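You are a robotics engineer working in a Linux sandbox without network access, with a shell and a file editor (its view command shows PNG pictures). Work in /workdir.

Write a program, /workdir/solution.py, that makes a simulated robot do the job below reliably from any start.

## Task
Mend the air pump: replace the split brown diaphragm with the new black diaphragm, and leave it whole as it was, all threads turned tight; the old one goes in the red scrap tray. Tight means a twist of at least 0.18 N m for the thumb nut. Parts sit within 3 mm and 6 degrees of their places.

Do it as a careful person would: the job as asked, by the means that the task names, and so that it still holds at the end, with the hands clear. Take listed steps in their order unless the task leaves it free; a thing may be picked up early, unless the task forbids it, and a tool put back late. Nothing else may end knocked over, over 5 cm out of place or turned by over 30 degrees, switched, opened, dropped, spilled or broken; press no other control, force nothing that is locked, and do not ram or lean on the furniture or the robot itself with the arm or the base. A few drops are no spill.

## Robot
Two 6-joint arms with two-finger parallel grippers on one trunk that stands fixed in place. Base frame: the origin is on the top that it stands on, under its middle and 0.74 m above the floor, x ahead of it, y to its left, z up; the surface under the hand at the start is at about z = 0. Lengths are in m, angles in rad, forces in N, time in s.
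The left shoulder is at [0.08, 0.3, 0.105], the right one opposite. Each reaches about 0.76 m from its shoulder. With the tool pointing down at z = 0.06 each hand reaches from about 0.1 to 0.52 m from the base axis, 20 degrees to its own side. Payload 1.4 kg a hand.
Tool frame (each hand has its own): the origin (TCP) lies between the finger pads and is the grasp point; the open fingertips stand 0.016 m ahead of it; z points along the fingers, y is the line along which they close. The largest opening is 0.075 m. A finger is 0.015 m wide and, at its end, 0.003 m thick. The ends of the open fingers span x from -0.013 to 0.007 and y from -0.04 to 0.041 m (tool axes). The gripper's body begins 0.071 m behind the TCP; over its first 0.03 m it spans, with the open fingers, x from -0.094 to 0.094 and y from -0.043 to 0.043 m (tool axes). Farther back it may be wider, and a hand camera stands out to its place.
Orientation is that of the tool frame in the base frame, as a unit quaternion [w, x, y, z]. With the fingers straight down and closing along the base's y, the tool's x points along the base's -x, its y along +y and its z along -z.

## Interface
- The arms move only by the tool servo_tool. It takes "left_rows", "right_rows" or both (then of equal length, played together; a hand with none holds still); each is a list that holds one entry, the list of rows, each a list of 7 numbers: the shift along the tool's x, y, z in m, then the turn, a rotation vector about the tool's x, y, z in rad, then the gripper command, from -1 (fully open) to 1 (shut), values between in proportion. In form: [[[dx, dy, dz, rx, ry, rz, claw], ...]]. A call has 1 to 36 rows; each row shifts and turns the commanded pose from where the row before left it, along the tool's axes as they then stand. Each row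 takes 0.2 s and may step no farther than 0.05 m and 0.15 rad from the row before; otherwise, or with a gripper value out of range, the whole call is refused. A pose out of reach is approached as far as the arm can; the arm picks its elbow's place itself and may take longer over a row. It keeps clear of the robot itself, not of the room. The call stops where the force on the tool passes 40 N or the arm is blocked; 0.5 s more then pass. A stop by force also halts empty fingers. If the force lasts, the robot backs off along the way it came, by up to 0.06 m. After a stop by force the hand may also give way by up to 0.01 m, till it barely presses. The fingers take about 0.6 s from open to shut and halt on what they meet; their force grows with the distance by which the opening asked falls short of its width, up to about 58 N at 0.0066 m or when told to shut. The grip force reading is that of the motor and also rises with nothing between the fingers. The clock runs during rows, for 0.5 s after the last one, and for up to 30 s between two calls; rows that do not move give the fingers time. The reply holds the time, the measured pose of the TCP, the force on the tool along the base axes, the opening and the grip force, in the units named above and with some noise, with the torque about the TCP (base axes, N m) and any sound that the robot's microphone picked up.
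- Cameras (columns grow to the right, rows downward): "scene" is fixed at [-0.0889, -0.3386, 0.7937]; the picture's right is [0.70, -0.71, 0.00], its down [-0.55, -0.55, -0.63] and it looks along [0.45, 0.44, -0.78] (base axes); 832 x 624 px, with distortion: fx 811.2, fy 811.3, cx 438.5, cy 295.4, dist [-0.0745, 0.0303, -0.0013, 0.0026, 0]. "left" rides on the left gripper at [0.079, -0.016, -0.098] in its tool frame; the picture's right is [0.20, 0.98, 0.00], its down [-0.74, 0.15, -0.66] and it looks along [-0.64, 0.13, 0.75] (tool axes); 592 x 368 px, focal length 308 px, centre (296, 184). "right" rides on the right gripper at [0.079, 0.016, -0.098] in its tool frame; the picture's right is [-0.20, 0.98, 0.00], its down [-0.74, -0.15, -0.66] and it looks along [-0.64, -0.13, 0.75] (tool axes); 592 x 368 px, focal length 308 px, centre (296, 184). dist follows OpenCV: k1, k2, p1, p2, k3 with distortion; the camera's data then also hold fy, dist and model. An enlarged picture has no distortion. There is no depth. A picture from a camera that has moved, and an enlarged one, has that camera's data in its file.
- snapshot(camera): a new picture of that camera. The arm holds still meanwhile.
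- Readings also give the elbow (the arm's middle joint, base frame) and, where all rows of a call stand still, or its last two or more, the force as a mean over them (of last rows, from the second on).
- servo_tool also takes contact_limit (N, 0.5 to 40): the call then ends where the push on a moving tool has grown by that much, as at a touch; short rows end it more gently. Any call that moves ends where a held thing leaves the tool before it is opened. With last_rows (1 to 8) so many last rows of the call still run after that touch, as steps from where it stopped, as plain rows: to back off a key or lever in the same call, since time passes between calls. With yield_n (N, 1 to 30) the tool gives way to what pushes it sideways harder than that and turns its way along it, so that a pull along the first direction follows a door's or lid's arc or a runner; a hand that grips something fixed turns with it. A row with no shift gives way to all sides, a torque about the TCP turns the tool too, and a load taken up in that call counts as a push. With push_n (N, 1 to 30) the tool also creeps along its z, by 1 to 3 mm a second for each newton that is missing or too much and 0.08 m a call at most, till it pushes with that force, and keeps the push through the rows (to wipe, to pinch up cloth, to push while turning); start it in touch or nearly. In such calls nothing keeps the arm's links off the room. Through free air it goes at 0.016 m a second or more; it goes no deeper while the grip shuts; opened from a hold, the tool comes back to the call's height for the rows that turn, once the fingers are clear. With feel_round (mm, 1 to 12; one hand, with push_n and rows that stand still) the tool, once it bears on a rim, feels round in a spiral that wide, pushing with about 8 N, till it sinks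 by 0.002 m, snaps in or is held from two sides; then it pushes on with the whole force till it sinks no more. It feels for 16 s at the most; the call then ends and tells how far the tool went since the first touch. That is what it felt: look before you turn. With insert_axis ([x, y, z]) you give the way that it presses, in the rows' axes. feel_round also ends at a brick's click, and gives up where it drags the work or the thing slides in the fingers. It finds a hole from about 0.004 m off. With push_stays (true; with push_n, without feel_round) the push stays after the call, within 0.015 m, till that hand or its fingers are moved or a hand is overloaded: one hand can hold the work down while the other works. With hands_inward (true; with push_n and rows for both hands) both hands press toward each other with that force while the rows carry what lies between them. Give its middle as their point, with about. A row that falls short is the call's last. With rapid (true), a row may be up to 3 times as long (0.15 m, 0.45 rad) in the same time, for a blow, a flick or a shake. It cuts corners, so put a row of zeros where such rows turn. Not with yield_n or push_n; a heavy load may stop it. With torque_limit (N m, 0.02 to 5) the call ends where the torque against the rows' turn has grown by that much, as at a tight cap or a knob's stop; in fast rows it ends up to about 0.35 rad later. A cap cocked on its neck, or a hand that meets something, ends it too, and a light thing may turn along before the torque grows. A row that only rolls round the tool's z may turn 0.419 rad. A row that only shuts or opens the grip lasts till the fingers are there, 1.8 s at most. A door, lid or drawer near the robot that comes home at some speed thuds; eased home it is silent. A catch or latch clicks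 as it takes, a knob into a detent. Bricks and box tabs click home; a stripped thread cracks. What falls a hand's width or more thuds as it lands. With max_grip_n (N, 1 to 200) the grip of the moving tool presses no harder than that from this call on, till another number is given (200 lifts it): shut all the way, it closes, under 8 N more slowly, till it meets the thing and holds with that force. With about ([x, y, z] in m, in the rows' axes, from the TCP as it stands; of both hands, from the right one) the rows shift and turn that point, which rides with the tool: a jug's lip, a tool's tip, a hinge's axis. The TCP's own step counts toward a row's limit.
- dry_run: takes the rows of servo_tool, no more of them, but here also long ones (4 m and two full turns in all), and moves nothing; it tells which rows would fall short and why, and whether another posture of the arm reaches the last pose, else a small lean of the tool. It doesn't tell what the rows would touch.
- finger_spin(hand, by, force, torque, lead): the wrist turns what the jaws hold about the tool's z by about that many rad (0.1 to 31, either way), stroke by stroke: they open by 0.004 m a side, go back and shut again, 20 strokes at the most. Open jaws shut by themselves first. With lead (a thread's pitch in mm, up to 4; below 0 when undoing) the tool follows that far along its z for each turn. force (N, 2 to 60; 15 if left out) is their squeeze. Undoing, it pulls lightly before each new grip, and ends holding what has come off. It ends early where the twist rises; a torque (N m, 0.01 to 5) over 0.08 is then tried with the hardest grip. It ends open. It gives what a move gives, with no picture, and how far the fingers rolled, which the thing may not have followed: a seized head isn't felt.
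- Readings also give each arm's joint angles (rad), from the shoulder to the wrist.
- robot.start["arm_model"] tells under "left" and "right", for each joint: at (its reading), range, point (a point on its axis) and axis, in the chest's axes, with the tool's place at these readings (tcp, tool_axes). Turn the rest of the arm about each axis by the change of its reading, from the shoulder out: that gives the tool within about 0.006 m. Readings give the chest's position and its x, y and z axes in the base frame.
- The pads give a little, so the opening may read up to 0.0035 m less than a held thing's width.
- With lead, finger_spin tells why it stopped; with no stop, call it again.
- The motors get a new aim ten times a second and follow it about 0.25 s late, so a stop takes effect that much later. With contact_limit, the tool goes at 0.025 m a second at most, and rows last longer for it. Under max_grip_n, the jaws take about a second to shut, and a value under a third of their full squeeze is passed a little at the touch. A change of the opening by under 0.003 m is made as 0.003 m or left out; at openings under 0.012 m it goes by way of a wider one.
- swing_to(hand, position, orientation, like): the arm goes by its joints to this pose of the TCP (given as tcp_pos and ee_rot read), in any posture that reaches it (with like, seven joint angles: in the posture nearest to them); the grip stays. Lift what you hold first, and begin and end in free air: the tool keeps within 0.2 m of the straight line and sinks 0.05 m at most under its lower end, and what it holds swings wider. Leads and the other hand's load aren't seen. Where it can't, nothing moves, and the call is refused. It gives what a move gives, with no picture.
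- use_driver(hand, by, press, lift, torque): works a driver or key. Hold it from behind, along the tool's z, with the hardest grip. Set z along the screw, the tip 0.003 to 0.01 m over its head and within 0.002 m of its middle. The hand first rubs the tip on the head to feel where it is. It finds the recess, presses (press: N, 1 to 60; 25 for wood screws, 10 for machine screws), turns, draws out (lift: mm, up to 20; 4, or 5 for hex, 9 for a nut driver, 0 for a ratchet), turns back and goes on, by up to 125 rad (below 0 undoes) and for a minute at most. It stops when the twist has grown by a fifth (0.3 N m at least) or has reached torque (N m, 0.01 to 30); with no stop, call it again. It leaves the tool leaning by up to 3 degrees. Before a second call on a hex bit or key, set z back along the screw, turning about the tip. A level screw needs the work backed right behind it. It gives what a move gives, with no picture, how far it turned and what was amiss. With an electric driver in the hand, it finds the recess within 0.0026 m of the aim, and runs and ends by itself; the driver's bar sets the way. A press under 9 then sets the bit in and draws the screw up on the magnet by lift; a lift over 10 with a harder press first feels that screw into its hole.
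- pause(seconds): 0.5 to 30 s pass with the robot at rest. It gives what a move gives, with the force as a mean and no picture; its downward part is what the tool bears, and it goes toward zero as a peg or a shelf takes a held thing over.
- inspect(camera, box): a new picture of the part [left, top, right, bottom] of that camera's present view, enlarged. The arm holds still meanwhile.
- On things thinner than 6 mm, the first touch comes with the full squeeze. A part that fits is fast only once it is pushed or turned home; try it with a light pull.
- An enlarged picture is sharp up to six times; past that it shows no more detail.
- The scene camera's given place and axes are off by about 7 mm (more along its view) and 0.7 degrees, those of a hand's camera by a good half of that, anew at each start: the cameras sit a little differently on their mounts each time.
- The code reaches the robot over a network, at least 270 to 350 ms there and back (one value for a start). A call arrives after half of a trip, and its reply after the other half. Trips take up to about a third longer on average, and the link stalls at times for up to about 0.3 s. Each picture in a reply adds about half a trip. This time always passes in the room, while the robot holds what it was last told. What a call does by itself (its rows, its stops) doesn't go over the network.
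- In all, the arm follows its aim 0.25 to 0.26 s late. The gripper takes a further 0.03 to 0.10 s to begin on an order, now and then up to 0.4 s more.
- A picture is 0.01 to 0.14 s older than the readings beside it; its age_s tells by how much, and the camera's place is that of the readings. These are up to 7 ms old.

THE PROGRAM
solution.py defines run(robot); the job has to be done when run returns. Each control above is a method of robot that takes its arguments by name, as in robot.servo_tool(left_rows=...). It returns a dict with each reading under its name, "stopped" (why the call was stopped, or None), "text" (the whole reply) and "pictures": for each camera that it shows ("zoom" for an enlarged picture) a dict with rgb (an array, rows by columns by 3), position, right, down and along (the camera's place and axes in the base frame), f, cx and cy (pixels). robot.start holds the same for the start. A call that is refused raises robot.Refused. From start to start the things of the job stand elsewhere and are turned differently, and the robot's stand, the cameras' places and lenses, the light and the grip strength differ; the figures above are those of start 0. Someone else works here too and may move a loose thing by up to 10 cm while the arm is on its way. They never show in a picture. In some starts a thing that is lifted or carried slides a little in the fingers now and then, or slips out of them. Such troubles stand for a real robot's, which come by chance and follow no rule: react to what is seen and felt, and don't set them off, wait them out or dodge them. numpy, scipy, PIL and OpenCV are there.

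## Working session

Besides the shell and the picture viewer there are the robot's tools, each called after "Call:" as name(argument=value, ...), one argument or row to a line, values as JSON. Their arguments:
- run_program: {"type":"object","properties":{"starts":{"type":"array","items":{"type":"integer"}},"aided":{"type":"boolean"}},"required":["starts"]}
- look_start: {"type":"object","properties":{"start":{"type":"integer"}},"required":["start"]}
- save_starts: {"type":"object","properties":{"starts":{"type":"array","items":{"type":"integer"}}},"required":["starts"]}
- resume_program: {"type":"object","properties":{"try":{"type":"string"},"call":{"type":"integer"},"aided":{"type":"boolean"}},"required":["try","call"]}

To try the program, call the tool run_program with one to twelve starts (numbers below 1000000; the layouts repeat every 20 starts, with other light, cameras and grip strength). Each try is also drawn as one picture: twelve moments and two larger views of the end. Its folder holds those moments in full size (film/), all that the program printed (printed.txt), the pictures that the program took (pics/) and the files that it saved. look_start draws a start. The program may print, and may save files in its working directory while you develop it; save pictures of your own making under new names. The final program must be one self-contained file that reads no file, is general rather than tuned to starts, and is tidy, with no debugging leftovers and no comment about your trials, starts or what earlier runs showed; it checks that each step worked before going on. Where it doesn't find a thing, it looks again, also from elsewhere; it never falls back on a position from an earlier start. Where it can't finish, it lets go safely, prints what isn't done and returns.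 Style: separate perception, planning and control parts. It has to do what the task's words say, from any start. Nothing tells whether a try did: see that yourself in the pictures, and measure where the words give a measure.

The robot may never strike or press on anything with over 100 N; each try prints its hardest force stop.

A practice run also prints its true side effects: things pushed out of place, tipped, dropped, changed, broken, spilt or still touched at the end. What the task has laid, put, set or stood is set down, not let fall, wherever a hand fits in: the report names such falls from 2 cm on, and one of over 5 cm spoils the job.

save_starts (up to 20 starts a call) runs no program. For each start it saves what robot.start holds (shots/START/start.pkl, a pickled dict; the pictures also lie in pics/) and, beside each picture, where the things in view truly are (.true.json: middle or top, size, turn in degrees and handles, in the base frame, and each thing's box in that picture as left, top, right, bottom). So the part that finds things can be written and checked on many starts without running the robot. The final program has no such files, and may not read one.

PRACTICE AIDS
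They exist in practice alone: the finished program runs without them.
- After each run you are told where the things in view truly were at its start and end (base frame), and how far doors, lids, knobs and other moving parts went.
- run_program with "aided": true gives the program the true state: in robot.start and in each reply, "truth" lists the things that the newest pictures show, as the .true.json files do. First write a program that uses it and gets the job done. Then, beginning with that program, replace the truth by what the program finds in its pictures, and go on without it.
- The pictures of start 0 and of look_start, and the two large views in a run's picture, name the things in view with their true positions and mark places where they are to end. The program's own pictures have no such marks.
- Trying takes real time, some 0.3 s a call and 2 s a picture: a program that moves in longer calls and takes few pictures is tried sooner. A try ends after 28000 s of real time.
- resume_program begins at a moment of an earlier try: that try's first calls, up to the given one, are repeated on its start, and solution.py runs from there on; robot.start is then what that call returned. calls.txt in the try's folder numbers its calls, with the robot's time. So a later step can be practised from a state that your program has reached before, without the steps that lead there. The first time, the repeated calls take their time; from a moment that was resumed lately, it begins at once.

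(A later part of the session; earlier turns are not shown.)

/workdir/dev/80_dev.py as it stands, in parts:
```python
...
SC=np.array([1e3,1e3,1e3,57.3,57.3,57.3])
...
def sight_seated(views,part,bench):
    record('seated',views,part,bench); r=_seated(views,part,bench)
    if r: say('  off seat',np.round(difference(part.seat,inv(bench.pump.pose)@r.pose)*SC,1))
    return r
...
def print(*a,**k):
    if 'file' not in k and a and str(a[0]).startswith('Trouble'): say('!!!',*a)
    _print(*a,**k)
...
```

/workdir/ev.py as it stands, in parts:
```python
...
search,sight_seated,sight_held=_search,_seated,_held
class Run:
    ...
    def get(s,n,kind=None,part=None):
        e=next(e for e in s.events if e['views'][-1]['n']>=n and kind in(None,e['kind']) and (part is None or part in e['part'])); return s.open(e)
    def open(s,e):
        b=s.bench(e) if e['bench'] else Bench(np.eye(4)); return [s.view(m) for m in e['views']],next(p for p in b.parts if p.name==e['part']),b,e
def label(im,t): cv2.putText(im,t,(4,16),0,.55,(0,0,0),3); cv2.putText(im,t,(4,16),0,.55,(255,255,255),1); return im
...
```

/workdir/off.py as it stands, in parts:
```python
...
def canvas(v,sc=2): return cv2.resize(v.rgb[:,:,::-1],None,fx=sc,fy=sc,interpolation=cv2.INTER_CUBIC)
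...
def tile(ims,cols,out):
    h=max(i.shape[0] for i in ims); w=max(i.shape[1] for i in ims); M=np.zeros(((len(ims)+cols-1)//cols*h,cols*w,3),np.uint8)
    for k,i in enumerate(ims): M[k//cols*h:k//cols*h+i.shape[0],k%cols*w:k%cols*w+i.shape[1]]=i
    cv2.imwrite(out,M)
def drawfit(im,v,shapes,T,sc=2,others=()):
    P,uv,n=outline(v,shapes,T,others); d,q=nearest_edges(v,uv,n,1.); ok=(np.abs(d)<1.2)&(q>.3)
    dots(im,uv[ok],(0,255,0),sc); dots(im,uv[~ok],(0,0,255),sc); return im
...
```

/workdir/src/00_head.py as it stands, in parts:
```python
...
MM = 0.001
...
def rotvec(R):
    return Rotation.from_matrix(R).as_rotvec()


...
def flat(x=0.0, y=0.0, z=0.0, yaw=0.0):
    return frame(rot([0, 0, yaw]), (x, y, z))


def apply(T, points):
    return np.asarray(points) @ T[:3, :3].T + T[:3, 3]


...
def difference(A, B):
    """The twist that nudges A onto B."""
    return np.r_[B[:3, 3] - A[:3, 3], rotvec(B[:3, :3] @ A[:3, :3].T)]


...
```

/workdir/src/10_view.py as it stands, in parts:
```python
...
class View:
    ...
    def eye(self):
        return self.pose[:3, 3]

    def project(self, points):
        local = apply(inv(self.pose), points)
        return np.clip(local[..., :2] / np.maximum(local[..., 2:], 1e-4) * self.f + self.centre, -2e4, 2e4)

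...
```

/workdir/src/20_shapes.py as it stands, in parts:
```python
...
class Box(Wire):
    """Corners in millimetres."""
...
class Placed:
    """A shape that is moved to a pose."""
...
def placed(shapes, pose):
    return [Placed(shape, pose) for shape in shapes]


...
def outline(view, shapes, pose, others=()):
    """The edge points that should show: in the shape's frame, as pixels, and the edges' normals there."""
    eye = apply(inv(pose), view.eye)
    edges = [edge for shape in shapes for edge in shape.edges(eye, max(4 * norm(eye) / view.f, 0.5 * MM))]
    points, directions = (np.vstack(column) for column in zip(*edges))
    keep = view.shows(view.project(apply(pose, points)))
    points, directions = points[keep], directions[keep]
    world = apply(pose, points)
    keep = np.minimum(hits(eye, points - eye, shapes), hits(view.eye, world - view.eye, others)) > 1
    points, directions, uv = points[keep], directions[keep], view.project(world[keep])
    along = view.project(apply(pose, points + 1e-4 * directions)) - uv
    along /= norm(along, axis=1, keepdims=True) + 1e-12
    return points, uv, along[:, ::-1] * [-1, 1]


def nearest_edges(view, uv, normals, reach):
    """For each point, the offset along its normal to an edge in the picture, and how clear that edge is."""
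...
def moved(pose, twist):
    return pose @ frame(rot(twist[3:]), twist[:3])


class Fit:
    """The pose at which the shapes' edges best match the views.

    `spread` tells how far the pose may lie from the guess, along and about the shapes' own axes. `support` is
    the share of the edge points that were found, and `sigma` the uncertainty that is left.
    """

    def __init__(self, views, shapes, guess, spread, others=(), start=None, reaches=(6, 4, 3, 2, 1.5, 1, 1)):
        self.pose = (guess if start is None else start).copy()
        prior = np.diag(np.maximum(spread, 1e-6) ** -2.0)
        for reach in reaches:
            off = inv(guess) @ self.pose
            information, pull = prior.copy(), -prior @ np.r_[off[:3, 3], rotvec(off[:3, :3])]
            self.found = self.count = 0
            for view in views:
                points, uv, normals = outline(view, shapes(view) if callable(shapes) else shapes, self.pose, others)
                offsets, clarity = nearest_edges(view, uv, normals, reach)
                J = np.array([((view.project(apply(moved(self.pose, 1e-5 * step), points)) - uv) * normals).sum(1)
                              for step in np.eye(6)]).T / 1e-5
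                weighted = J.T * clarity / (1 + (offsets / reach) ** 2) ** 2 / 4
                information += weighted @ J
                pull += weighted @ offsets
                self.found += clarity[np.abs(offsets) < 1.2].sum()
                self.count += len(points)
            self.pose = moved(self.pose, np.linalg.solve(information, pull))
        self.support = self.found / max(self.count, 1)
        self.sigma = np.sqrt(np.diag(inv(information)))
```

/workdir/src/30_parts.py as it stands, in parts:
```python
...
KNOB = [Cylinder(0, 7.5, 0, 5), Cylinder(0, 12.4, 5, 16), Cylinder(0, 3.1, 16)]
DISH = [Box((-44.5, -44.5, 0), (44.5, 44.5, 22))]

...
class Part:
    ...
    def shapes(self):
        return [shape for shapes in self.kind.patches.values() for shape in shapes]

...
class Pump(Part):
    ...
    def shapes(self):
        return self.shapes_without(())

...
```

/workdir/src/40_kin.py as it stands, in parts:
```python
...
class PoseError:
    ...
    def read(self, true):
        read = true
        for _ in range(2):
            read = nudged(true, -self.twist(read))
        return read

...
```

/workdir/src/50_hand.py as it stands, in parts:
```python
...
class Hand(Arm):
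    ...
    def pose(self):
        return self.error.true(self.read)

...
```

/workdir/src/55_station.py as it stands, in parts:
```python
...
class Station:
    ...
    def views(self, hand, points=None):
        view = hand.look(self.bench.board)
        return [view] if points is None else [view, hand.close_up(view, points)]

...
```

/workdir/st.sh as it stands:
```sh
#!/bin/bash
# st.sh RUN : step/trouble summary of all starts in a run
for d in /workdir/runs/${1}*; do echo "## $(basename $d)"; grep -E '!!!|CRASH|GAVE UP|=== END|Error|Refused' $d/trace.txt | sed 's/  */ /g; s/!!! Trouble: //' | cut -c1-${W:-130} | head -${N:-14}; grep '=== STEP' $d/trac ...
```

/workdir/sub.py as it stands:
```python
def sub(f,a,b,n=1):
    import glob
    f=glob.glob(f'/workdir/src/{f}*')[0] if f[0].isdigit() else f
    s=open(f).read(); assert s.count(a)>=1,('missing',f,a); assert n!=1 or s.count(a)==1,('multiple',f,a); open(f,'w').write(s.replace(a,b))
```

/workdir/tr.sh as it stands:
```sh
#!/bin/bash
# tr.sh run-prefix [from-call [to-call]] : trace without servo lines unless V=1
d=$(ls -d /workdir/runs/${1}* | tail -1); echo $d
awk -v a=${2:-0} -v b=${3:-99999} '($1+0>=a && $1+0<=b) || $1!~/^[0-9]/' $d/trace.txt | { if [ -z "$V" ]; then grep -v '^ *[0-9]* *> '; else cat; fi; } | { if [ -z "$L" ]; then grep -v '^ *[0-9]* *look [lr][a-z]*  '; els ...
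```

```bash
cd /workdir && ./tr.sh 038_start5 137 372 | grep -E 'off seat|twist|= ->|plan_str|lift_nut' | awk '{printf "%s | ", $0} END {print ""}' | sed 's/off seat//g' | cut -c1-2500; V=1 ./tr.sh 038_start5 137 200 | grep -E '> [lr] ' | cut -c1-120 | head -50
```

```text
 137 plan_strokes thumb nut 2 left -> strokes left c3.5 -85..25 lean12  |  139  [-0.1 0. 0.3 0. -0.3 -0.] |  141  [0. 0.1 -0.3 -0.3 0. -0.] |  143  [0. 0.2 -0.3 -0.5 0.5 -0.] |  146  [0. 0.1 -0.3 -0.1 0.7 -0.] |  147 twist left |  153 = -> 0.09  |  160  [-0.1 -0. -0.3 0.2 0.7 -0.] |  163 twist left |  169 = -> 0.09  |  174  [-0.3 -0.2 -0.1 0.5 0.5 -0.] |  175 twist left |  181 = -> 0.09  |  189  [-0.5 -0.3 0.1 0.6 0.4 -0.] |  191 twist left |  197 = -> 0.04  |  202  [-0.7 -0.3 0.3 0.7 0.2 -0.] |  205 twist left |  211 = -> 0.07  |  216  [-0.9 -0.4 0.5 0.9 0.2 -0.] |  218 twist left |  224 = -> 0.07  |  229  [-1. -0.4 0.9 0.9 0.1 -0.] |  231 twist left |  237 = -> 0.08  |  242  [-1.1 -0.3 1.2 1. -0.1 -0.] |  251  [-1.1 -0.3 1.5 0.9 -0.1 -0.] |  260  [-1.2 -0.3 1.9 1. -0. -0.] |  267  [-1.3 -0.3 2.2 1.1 -0.1 -0.] |  273  [-1.3 -0.3 2.6 1. 0. -0.] |  281  [-1.3 -0.2 2.9 0.9 -0.1 -0.] |  290  [-1.3 -0.2 3.2 0.9 0.1 -0.] |  297  [-1.3 -0.2 3.5 0.9 0.3 -0.] |  305  [-1.3 -0.2 3.8 1.1 0.4 -0.] |  313  [-1.4 -0.2 4.1 1.1 0.2 -0.] |  321  [-1.3 -0.2 4.5 1. 0.4 -0.] |  328  [-1.2 -0.2 4.7 1. 0.4 -0.] |  337  [-1.3 -0.3 5.1 1.1 0.4 -0.] |  345  [-1.4 -0.4 5.4 1.2 0.4 -0.] |  352  [-1.2 -0.2 5.3 0.9 0.6 -0.] |  359  [-1.2 -0.3 5.5 1.2 0.6 -0.] |  362 lift_nut left thumb nut 2 |  365 = -> True  | 
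 138 > l 22r [407.8 80.8 140.] F [-2.2 2. -1.1] Mz 0.03 gap 41.4 
 140 > l 3r [408.6 79.1 108.5] F [0.4 -0.9 0.6] Mz -0.01 gap 41.4 
 142 > l 3r [408. 79.8 85.5] F [0.2 0. 0.6] Mz 0.01 gap 41.4 
 144 > l 5r rapid=True [408.1 86.4 83.9] F [4.7 -3. 2.7] Mz 0.06 gap 41.4 
 145 > l 1r [408.2 81.7 84.1] F [3.5 -1.3 0.7] Mz -0.03 gap 41.4 
 147 > l 1r max_grip_n=58 [408.2 81.2 83.6] F [1.6 -0.7 2.6] Mz -0.02 gap 24.6 
 148 > l 6r [407.8 80.9 83.1] F [-1.8 1.9 9.4] Mz 0.02 gap 24.6 
 149 > l 5r [408. 81.2 83.1] F [0.1 0.9 10.5] Mz -0.05 gap 24.6 
 150 > l 5r [408.4 81.7 82.8] F [-0.4 0. 11.6] Mz -0.07 gap 24.6 
 151 > l 5r [408.5 81.5 82.7] F [-0.9 -0.4 9.8] Mz -0.07 gap 24.6 
 152 > l 5r [408.6 81.1 82.6] F [0. -0.7 11.2] Mz -0.09 gap 24.6 
 153 > l 6r [408.3 79.9 83.4] F [-5.1 4.4 -0.2] Mz 0.02 gap 24.6 
 154 > l 5r rapid=True [409.8 78.4 82.9] F [-6.4 4.3 0.] Mz -0.04 gap 24.5 
 155 > l 1r [409.3 78.3 83.2] F [-1.8 1. -0.4] Mz -0.02 gap 41.4 
 156 > l 7r rapid=True [404.8 85.6 84.2] F [-1.6 1.1 0.] Mz 0.07 gap 41.4 
 157 > l 1r [410.4 78.1 83.8] F [-1.1 0.8 -0.4] Mz 0.02 gap 41.4 
 158 > l 1r [410.4 78.3 83.6] F [2.2 -0.8 0.1] Mz 0.05 gap 41.4 
 159 > l 1r [407.8 80.9 83.2] F [-3.4 1.9 -1.8] Mz -0.03 gap 41.6 
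 161 > l 1r [407.5 81.6 84.] F [-6.9 4.9 -2.4] Mz 0.03 gap 41.4 
 162 > l 1r [409.4 81. 84.3] F [1.9 -1.2 0.6] Mz 0.02 gap 41.4 
 163 > l 1r max_grip_n=58 [409.2 81.4 84.6] F [-1.3 1. 0.] Mz 0.0 gap 24.3 
 164 > l 6r [408.5 81. 84.] F [-1.3 1. 9.8] Mz -0.02 gap 24.3 
 165 > l 5r [408.9 81.4 83.9] F [-1.2 -0.6 9.6] Mz -0.09 gap 24.3 
 166 > l 5r [408.9 81. 83.9] F [-1.7 0. 9.6] Mz -0.07 gap 24.3 
 167 > l 5r [408.9 80.8 83.7] F [-0.3 -2.1 11.2] Mz -0.06 gap 24.3 
 168 > l 5r [409. 80.6 83.5] F [-0.7 -0.1 9.] Mz -0.07 gap 24.3 
 169 > l 6r [409.1 79.9 83.8] F [-3.6 1.2 -0.9] Mz -0.04 gap 24.3 
 170 > l 5r rapid=True [410.8 79.2 83.4] F [-4.7 3.1 -0.2] Mz -0.11 gap 24.3 
 171 > l 1r [410.4 79.1 83.6] F [-0.4 0.5 0.3] Mz -0.01 gap 41.3 
 172 > l 7r rapid=True [407.1 80.5 85.5] F [-4.3 2.3 -2.3] Mz 0.07 gap 41.3 
 173 > l 1r [409.1 80.8 85.] F [-0.6 0. 0.4] Mz 0.04 gap 41.3 
 175 > l 1r max_grip_n=58 [408.9 80.9 84.1] F [1.6 -1. 1.5] Mz 0.01 gap 24.8 
 176 > l 6r [408.6 81. 83.4] F [-1.6 -0.2 11.4] Mz -0.02 gap 24.8 
 177 > l 5r [408.7 81.2 83.3] F [-0.8 0.2 10.8] Mz -0.03 gap 24.8 
 178 > l 5r [409. 81.4 83.3] F [-2.3 -0.4 9.9] Mz -0.05 gap 24.8 
 179 > l 5r [409. 81.2 83.1] F [0.8 -2.4 11.1] Mz -0.09 gap 24.8 
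 180 > l 5r [409.1 81.2 83.] F [-1.6 -0.2 10.8] Mz -0.03 gap 24.8 
 181 > l 6r [409. 80. 83.7] F [-2. 0.7 -0.1] Mz 0.01 gap 24.8 
 182 > l 5r rapid=True [411.1 79.2 83.4] F [-6.1 4. -1.] Mz -0.09 gap 24.8 
 183 > l 1r [410.1 78.8 83.1] F [2.3 -2.1 1.1] Mz 0.02 gap 40.8 
 184 > l 7r rapid=True [406.1 85.3 84.8] F [4.8 -2.6 2.4] Mz 0.08 gap 40.8 
 185 > l 1r [409.9 78.7 83.9] F [5.9 -3.8 3.7] Mz 0.07 gap 40.8 
 186 > l 1r [409.7 78.2 83.8] F [0.2 1.2 -0.1] Mz 0.03 gap 40.8 
 187 > l 1r [409.7 78.8 83.9] F [2.6 -1.1 1.5] Mz 0.04 gap 40.8 
 188 > l 1r [408.9 80.8 83.7] F [-4.4 1.6 -0.9] Mz 0.09 gap 40.8 
 190 > l 1r [409.6 81.8 84.5] F [-6.7 3.7 -2.4] Mz 0.01 gap 40.8 
 191 > l 1r max_grip_n=58 [409.5 81.4 85.1] F [-0.7 1.7 0.5] Mz -0.01 gap 24.3 
 192 > l 6r [409.2 81.5 84.2] F [-1.1 0.3 9.8] Mz 0.0 gap 24.3 
 193 > l 5r [409.2 81.4 84.1] F [-1.9 -0.2 10.6] Mz 0.0 gap 24.3 
 194 > l 5r [409.1 81.1 83.9] F [0.3 -0.9 10.1] Mz -0.02 gap 24.3 
```

```bash
cd /workdir && cat > t36.py <<'E'
exec(open('ev.py').read())
ims=[]
for rn in ('038_start4','038_start12','038_start5'):
    r=Run(rn)
    es=[e for e in r.events if e['kind']=='held' and 'nut' in e['part']][:4]
    for e in es:
        vs,p,b,e=r.open(e); v=vs[0]; s=sight_held(vs,p,e['tool'],e['grasp'])
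        T=s.pose@e['grasp']; sc=5; im=drawfit(canvas(v,sc),v,p.shapes,T,sc); c=(v.project(apply(T,[0,0,.01]))*sc).astype(int)
        ims.append(label(im[c[1]-210:c[1]+210,c[0]-210:c[0]+210].copy(),f"{rn} {v.n} {np.round((inv(e['tool'])@T)[:3,3]*1e3,1)}"))
tile(ims,4,'v/a.png')
print(json.dumps(e['truth'])[:900])
E
python3 t36.py
```

```text
[{"name": "air pump chassis", "centre": [0.352, 0.105, 0.043], "size": [0.156, 0.056, 0.067], "yaw": -32.0, "tilt": 0, "foot_top_z": [0.009, 0.076]}, {"name": "air pump cover", "centre": [0.353, 0.105, 0.049], "size": [0.156, 0.056, 0.036], "yaw": -32.0, "tilt": 0, "foot_top_z": [0.031, 0.067]}, {"name": "new black diaphragm", "centre": [0.163, 0.25, 0.018], "size": [0.028, 0.028, 0.026], "yaw": 80.0, "tilt": 25, "foot_top_z": [-0.001, 0.036]}, {"name": "thumb nut", "centre": [0.292, 0.251, 0.017], "size": [0.026, 0.026, 0.016], "yaw": 44.0, "tilt": 0, "foot_top_z": [0.009, 0.025]}, {"name": "thumb nut", "centre": [0.375, 0.279, 0.043], "size": [0.026, 0.026, 0.016], "yaw": -162.0, "tilt": 2, "foot_top_z": [0.034, 0.051]}, {"name": "scrap", "top": [0.26, -0.115, 0.013], "size": [0.084, 0.084], "yaw": -90.0}, {"name": "grey project board", "centre": [0.32, 0.1, 0.005], "size": [0.6, 0.29,
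```

View /workdir/v/a.png

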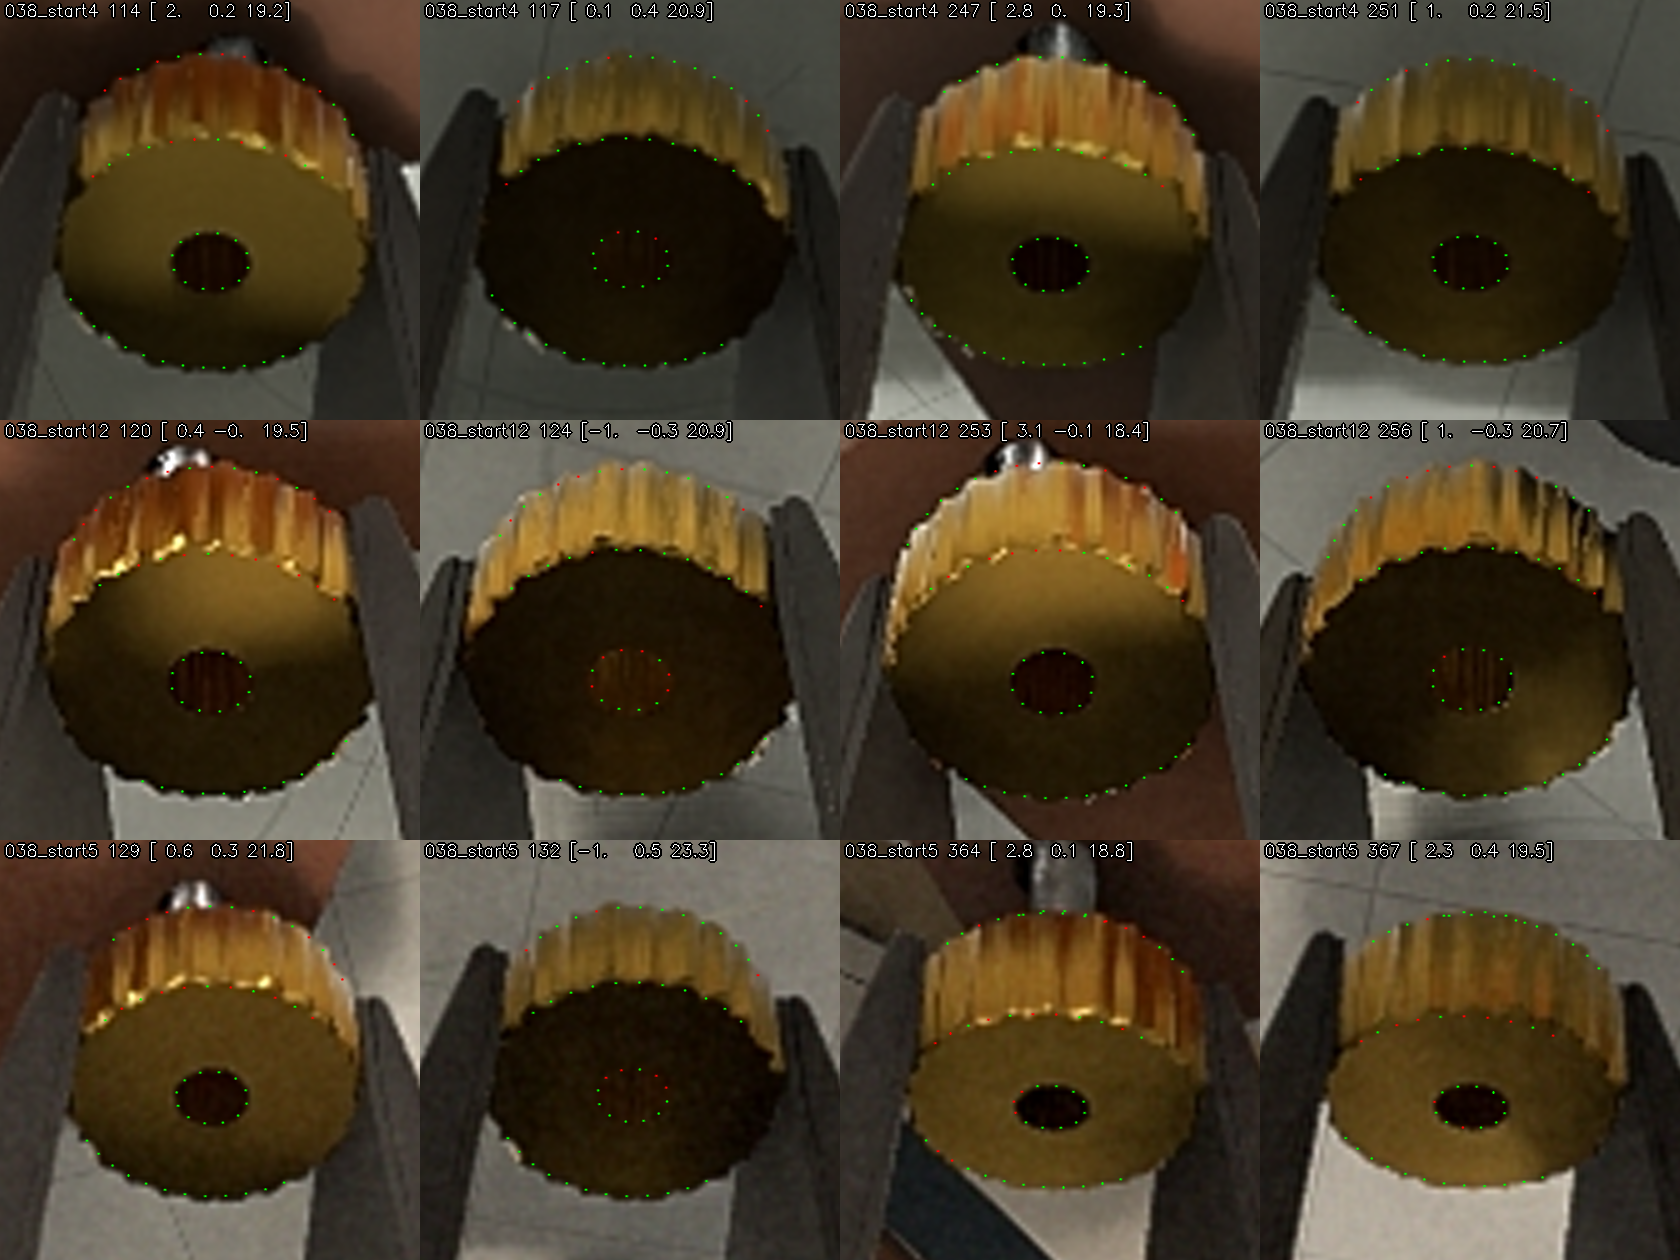

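```bash
cd /workdir
python3 - <<'E'
exec(open('sub.py').read())
s=open('src/20_shapes.py').read()
s=s[:s.index('class Fit:')]+'''class Fit:
    """The pose at which the shapes' edges best match the views.

    `spread` tells how far the pose may lie from the guess, along and about the shapes' own axes. `support` is
    the share of the edge points that were found. Light makes outlines swell or shrink a little, which is allowed for.
    """
    SWELL = 0.25 * MM

    def __init__(self, views, shapes, guess, spread, others=(), start=None, reaches=(6, 4, 3, 2, 1.5, 1, 1)):
        self.pose, swell = (guess if start is None else start).copy(), 0.0
        prior = np.diag(np.maximum(np.r_[spread, self.SWELL], 1e-6) ** -2.0)
        for reach in reaches:
            off = inv(guess) @ self.pose
            information, pull = prior.copy(), -prior @ np.r_[off[:3, 3], rotvec(off[:3, :3]), swell]
            self.found = self.count = 0
            for view in views:
                points, uv, normals = outline(view, shapes(view) if callable(shapes) else shapes, self.pose, others)
                scale = view.f / norm(apply(self.pose, points) - view.eye, axis=1)
                offsets, clarity = nearest_edges(view, uv + normals * (swell * scale)[:, None], normals, reach)
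                J = np.array([((view.project(apply(moved(self.pose, 1e-5 * step), points)) - uv) * normals).sum(1) / 1e-5
                              for step in np.eye(6)] + [scale]).T
                weighted = J.T * clarity / (1 + (offsets / reach) ** 2) ** 2 / 4
                information += weighted @ J
                pull += weighted @ offsets
                self.found += clarity[np.abs(offsets) < 1.2].sum()
                self.count += len(points)
            step = np.linalg.solve(information, pull)
            self.pose, swell = moved(self.pose, step[:6]), swell + step[6]
        self.support = self.found / max(self.count, 1)
'''
open('src/20_shapes.py','w').write(s)
sub('20','''    return points, uv, along[:, ::-1] * [-1, 1]
''','''    normals = along[:, ::-1] * [-1, 1]
    inward = ((uv - uv.sum(0) / max(len(uv), 1)) * normals).sum(1) < 0
    return points, uv, np.where(inward[:, None], -normals, normals)
''')
sub('20',"and the edges' normals there","and the edges' outward normals there")
sub('30',"DISH = [Box((-44.5, -44.5, 0), (44.5, 44.5, 22))]","DISH = [Box((-42, -42, 0), (42, 42, 4))] + [Placed(Box((42, -45, 0), (45, 45, 22)), flat(yaw=k * np.pi / 2))\n                                             for k in range(4)]")
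E
cat > t37.py <<'E'
exec(open('ev.py').read())
for rn in ('038_start4','038_start12','038_start5'):
    r=Run(rn); anchor={}
    for e in [e for e in r.events if e['kind']=='held']:
        vs,p,b,e=r.open(e); g=anchor.setdefault(p.name,e['grasp']); 
        held=placed(p.shapes,g); out=[]
        for sp in ([.7*MM,.7*MM,3*MM,.01,.02,.015],[3*MM,.7*MM,4*MM,.01,.12,.015]):
            f=Fit(vs,held,e['tool'],sp); out.append(f"{np.round(difference(np.eye(4),inv(e['tool'])@f.pose)*SC,1)[[0,1,2,4]]} n{f.found:.0f}")
        print(rn,vs[0].n,p.name,*out)
E
python3 t37.py
```

```text
038_start4 114 thumb nut 1 [0.1 0.2 1.  0.1] n38 [0.2 0.1 0.2 3.2] n45
038_start4 117 thumb nut 1 [-0.2  0.2  0.5  0.3] n46 [-1.3  0.3  1.8  1.2] n48
038_start4 247 thumb nut 2 [-0.2  0.1 -0.9 -0. ] n45 [-0.8  0.1 -0.2 -0.1] n46
038_start4 251 thumb nut 2 [-0.4  0.1 -1.   0.3] n43 [-2.3  0.2  1.2  1.3] n47
038_start4 255 thumb nut 2 [-0.4  0.1 -1.   0.4] n40 [-2.3  0.2  1.3  1.4] n45
038_start4 281 cover [ 0.8 -0.  -0.6 -0.2] n170 [ 1.3  0.1 -1.  -0.2] n170
038_start4 283 cover [ 0.7 -0.1 -0.7 -0.1] n167 [ 1.  -0.  -1.  -0.1] n169
038_start4 305 lever [-0.  -0.2  0.6  0. ] n131 [-0.  -0.2  0.7 -0.1] n130
038_start4 307 lever [ 0.  -0.1  0.6 -0.3] n123 [-0.1 -0.1  0.8 -0.6] n125
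038_start4 353 old diaphragm [ 0.1  0.3 -0.  -0. ] n72 [ 0.2  0.2 -0.2 -0.1] n73
038_start4 357 old diaphragm [ 0.1  0.2  0.  -0. ] n71 [ 0.2  0.2 -0.2 -0.1] n71
038_start4 360 old diaphragm [0.1 0.4 0.2 0.2] n73 [ 0.2  0.4 -0.1  0.5] n69
038_start4 377 old diaphragm [ 0.   0.1 -0.3  0. ] n6 [ 0.2  0.1 -0.4 -4.4] n13
038_start4 379 old diaphragm [-0.1  0.3 -1.5 -0.2] n11 [-0.5  0.1 -0.3 -2.6] n10
038_start4 395 old diaphragm [-0.   0.3 -0.4 -0.2] n9 [ 0.8  0.1 -0.1 -4.5] n12
038_start4 397 old diaphragm [-0.1 -0.1 -0.7 -0.2] n11 [-0.4 -0.1  0.4 -2.1] n11
038_start4 401 old diaphragm [-0.1  0.  -0.5 -0.3] n13 [-0.2 -0.2  0.4 -2.6] n12
038_start4 416 old diaphragm [-0.1 -0.  -0.1 -0.1] n11 [-0.6 -0.   0.6 -0.5] n14
038_start12 120 thumb nut 1 [-0.1 -0.2  1.2  0.5] n40 [-0.2 -0.2  1.   2.9] n39
038_start12 124 thumb nut 1 [-0.1 -0.3  1.3  0.1] n42 [-0.5 -0.3  1.8  0.4] n42
038_start12 253 thumb nut 2 [-0.1 -0.1 -0.3  0.2] n43 [-0.3 -0.  -0.4  2.9] n47
038_start12 256 thumb nut 2 [-0.4 -0.  -0.3  0.4] n47 [-1.6 -0.2  1.4  0.6] n50
038_start12 259 thumb nut 2 [-0.4 -0.1 -0.3  0.2] n39 [-1.7 -0.2  1.4  0.9] n47
038_start12 275 cover [-0.1  0.1 -0.2 -0. ] n162 [-0.2  0.1 -0.2  0. ] n162
038_start12 277 cover [-0.1  0.1 -0.3  0.1] n162 [-0.2  0.1 -0.2  0.1] n162
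038_start12 294 lever [-0.2  0.2 -0.4 -0.6] n106 [-0.6  0.1  0.4 -1.2] n107
038_start5 129 thumb nut 1 [-0.1  0.2  1.3  0.4] n36 [-0.3  0.2  1.2  3.8] n41
038_start5 132 thumb nut 1 [-0.1  0.2  1.4  0.3] n46 [-0.7  0.3  2.1  1.5] n45
038_start5 364 thumb nut 2 [-0.1 -0.  -0.3  0.3] n41 [-0.7  0.   0.3  1. ] n40
038_start5 367 thumb nut 2 [-0.2  0.1 -0.3  0.4] n45 [-1.   0.2  0.5  1.5] n50
038_start5 382 cover [ 0.1 -0.1 -0.2 -0.1] n159 [ 0.1 -0.1 -0.2 -0.1] n157
038_start5 384 cover [ 0.2 -0.1 -0.3  0. ] n161 [ 0.2 -0.1 -0.3  0. ] n163
038_start5 403 lever [-0.4 -0.3 -0.1 -0.3] n132 [-0.6 -0.2  0.3 -0.7] n131
```

```bash
cd /workdir && cat > t36.py <<'E'
exec(open('ev.py').read())
ims=[]
r=Run('038_start4')
for n in (353,377,379,416):
        vs,p,b,e=r.get(n,'held'); v=vs[0]
        T=e['tool']@e['grasp']; sc=4; im=drawfit(canvas(v,sc),v,p.shapes,T,sc); c=(v.project(apply(T,[0,0,.01]))*sc).astype(int)
        ims.append(label(im[c[1]-210:c[1]+210,c[0]-210:c[0]+210].copy(),f"{v.n} {np.round((inv(e['tool'])@T)[:3,3]*1e3,1)}"))
tile(ims,4,'v/a.png')
E
python3 t36.py; V=1 ./tr.sh 038_start4 316 380 | grep -E '> [lr] ' | cut -c1-150 | tail -48
```

```text
 317 > r 1r max_grip_n=10 [288.6 -301.3 180.1] F [0. 0.3 0.6] Mz 0.0 gap 0.0 
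 318 > r 36r [250.1 19.3 120.8] F [0.5 -0.8 0.6] Mz -0.02 gap 0.0 
 319 > r 2r [251.2 19.7 107.1] F [0.8 4.7 1.4] Mz -0.06 gap 0.0 
 321 > r 3r [251.1 19.1 72.] F [-0.9 -1. -0.4] Mz -0.03 gap 0.0 
 323 > r 2r [251.4 19.4 59.2] F [-0.3 -0.3 1.2] Mz -0.01 gap 0.0 
 325 > r 1r [251.5 19.5 56.4] F [-0.2 -0.1 0.6] Mz 0.0 gap 0.0 
 326 > r 3r [251.8 20.8 54.4] F [0.2 0.5 0.9] Mz -0.04 gap 0.0 
 327 > r 7r [251. 21.1 53.] F [-1. -1.2 6.6] Mz 0.04 gap 0.0 
 328 > l 23r [286.6 51.4 98.7] F [0.6 -0.1 1.3] Mz 0.01 gap 44.0 
 330 > l 3r [286.9 49.9 67.8] F [-0.2 -0.5 1.6] Mz -0.03 gap 44.0 
 332 > l 2r [286.2 49.8 45.4] F [-4.2 2.5 0.5] Mz -0.04 gap 44.3 
 334 > l 1r [286.3 49.7 45.5] F [-1.7 0.4 0.5] Mz -0.05 gap 44.0 
 335 > l 1r [286.7 50.4 45.3] F [0.7 -0.3 2.4] Mz -0.01 gap 44.3 
 336 > l 1r max_grip_n=45 [286.6 50.5 45.3] F [-0.2 0.4 2.8] Mz -0.02 gap 27.0 
 337 > r 7r [249.4 20. 51.] F [-0.7 0. 12.9] Mz -0.06 gap 0.0 
 338 > l 5r [286.1 49.4 46.] F [-0.4 0.6 -2.2] Mz -0.04 gap 27.0 
 339 > r 3r [249. 20. 50.8] F [-1.4 -0.9 13.5] Mz -0.04 gap 0.0 
 340 > l 3r [286. 49.2 46.2] F [-0.6 0.9 -5.8] Mz 0.01 gap 27.0 
 341 > r 6r [248.3 19.6 50.] F [-0.6 0. 16.1] Mz 0.0 gap 0.0 
 342 > l 3r [285.9 48.4 51.1] F [-0.7 2.9 -1.9] Mz 0.02 gap 27.0 ['heard: pop']
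 343 > l 7r [286.2 49.8 47.4] F [0.4 0.3 -0.3] Mz -0.03 gap 27.0 
 344 > r 14r [251.8 22. 54.2] F [-0.6 -1.2 1.7] Mz 0.0 gap 0.0 
 345 > l 4r [285.9 50.2 86.8] F [0.1 0.3 -3.9] Mz -0.04 gap 27.0 
 346 > l 24r [284.9 298.6 172.6] F [0.3 0.8 0.6] Mz 0.0 gap 27.0 
 347 > r 3r [249.4 17.7 73.] F [0.1 -1.8 -2.] Mz 0.02 gap 0.0 
 348 > r 2r [251.3 21.5 84.3] F [-0.2 1.8 -0.3] Mz 0.01 gap 0.0 
 349 > r 36r [294.4 -292.5 177.3] F [-2.5 1.9 -4.5] Mz -0.04 gap 0.0 
 350 > r 3r [291.1 -298.6 178.4] F [0.5 -0.1 -1.1] Mz 0.0 gap 0.0 
 351 > r 1r [290.5 -298.2 178.9] F [-0.8 -0.5 -1.1] Mz 0.06 gap 74.7 
 352 > l 35r [204.3 96.9 55.4] F [-0.1 -0.3 0.9] Mz 0.02 gap 27.0 
 354 > l 7r [204.7 98.4 114.6] F [-0.1 0.6 -1.2] Mz -0.03 gap 27.0 
 356 > l 4r [205.8 93.3 59.3] F [-0.1 0.6 1.] Mz -0.02 gap 27.0 
 358 > l 6r [206.9 94.7 115.8] F [0.9 -3.4 0.3] Mz 0.04 gap 27.0 
 359 > l 35r [393.5 25.2 57.1] F [1.1 -0.5 1.3] Mz 0.07 gap 27.0 
 361 > l 3r [393. 24.8 32.5] F [5.7 -1.8 0.1] Mz -0.06 gap 27.0 
 362 > l 2r [393.2 24.8 26.6] F [0.2 0.9 0.5] Mz 0.0 gap 27.0 
 363 > l 1r [394.6 24.1 26.1] F [1. -0.3 0.4] Mz -0.01 gap 44.0 
 364 > l 3r [391.9 26.4 51.9] F [6.9 -2.6 -0.2] Mz -0.04 gap 44.0 
 365 > l 1r [393.3 26.3 56.8] F [-1.1 0.7 -0.4] Mz 0.01 gap 44.0 
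 367 > l 5r [394. 25.4 77.2] F [-6.1 4.3 -2.4] Mz -0.08 gap 44.0 
 369 > l 3r [391.6 22.4 50.4] F [-5.8 4.4 -0.9] Mz 0.0 gap 44.0 
 370 > l 1r [391.9 23.2 47.1] F [2.7 -1.9 1.2] Mz 0.01 gap 44.0 
 372 > l 2r [393.3 23.7 25.1] F [0.8 -2.4 1.3] Mz 0.08 gap 44.0 
 374 > l 1r max_grip_n=15 [392.2 23.6 24.3] F [0.4 -0.3 -0.1] Mz 0.01 gap 15.8 
 375 > l 5r [391.6 24.6 49.] F [0.4 0.1 -1.3] Mz 0.01 gap 15.8 
 376 > l 1r [393.3 23.9 56.1] F [4.1 -1.9 0.5] Mz 0.01 gap 15.8 
 378 > l 3r [391.1 22.6 55.3] F [5.6 -3.4 0.6] Mz 0.1 gap 15.8 
 380 > l 2r [388.5 22.2 34.2] F [-0.1 0.2 0.8] Mz 0.04 gap 15.8 
```

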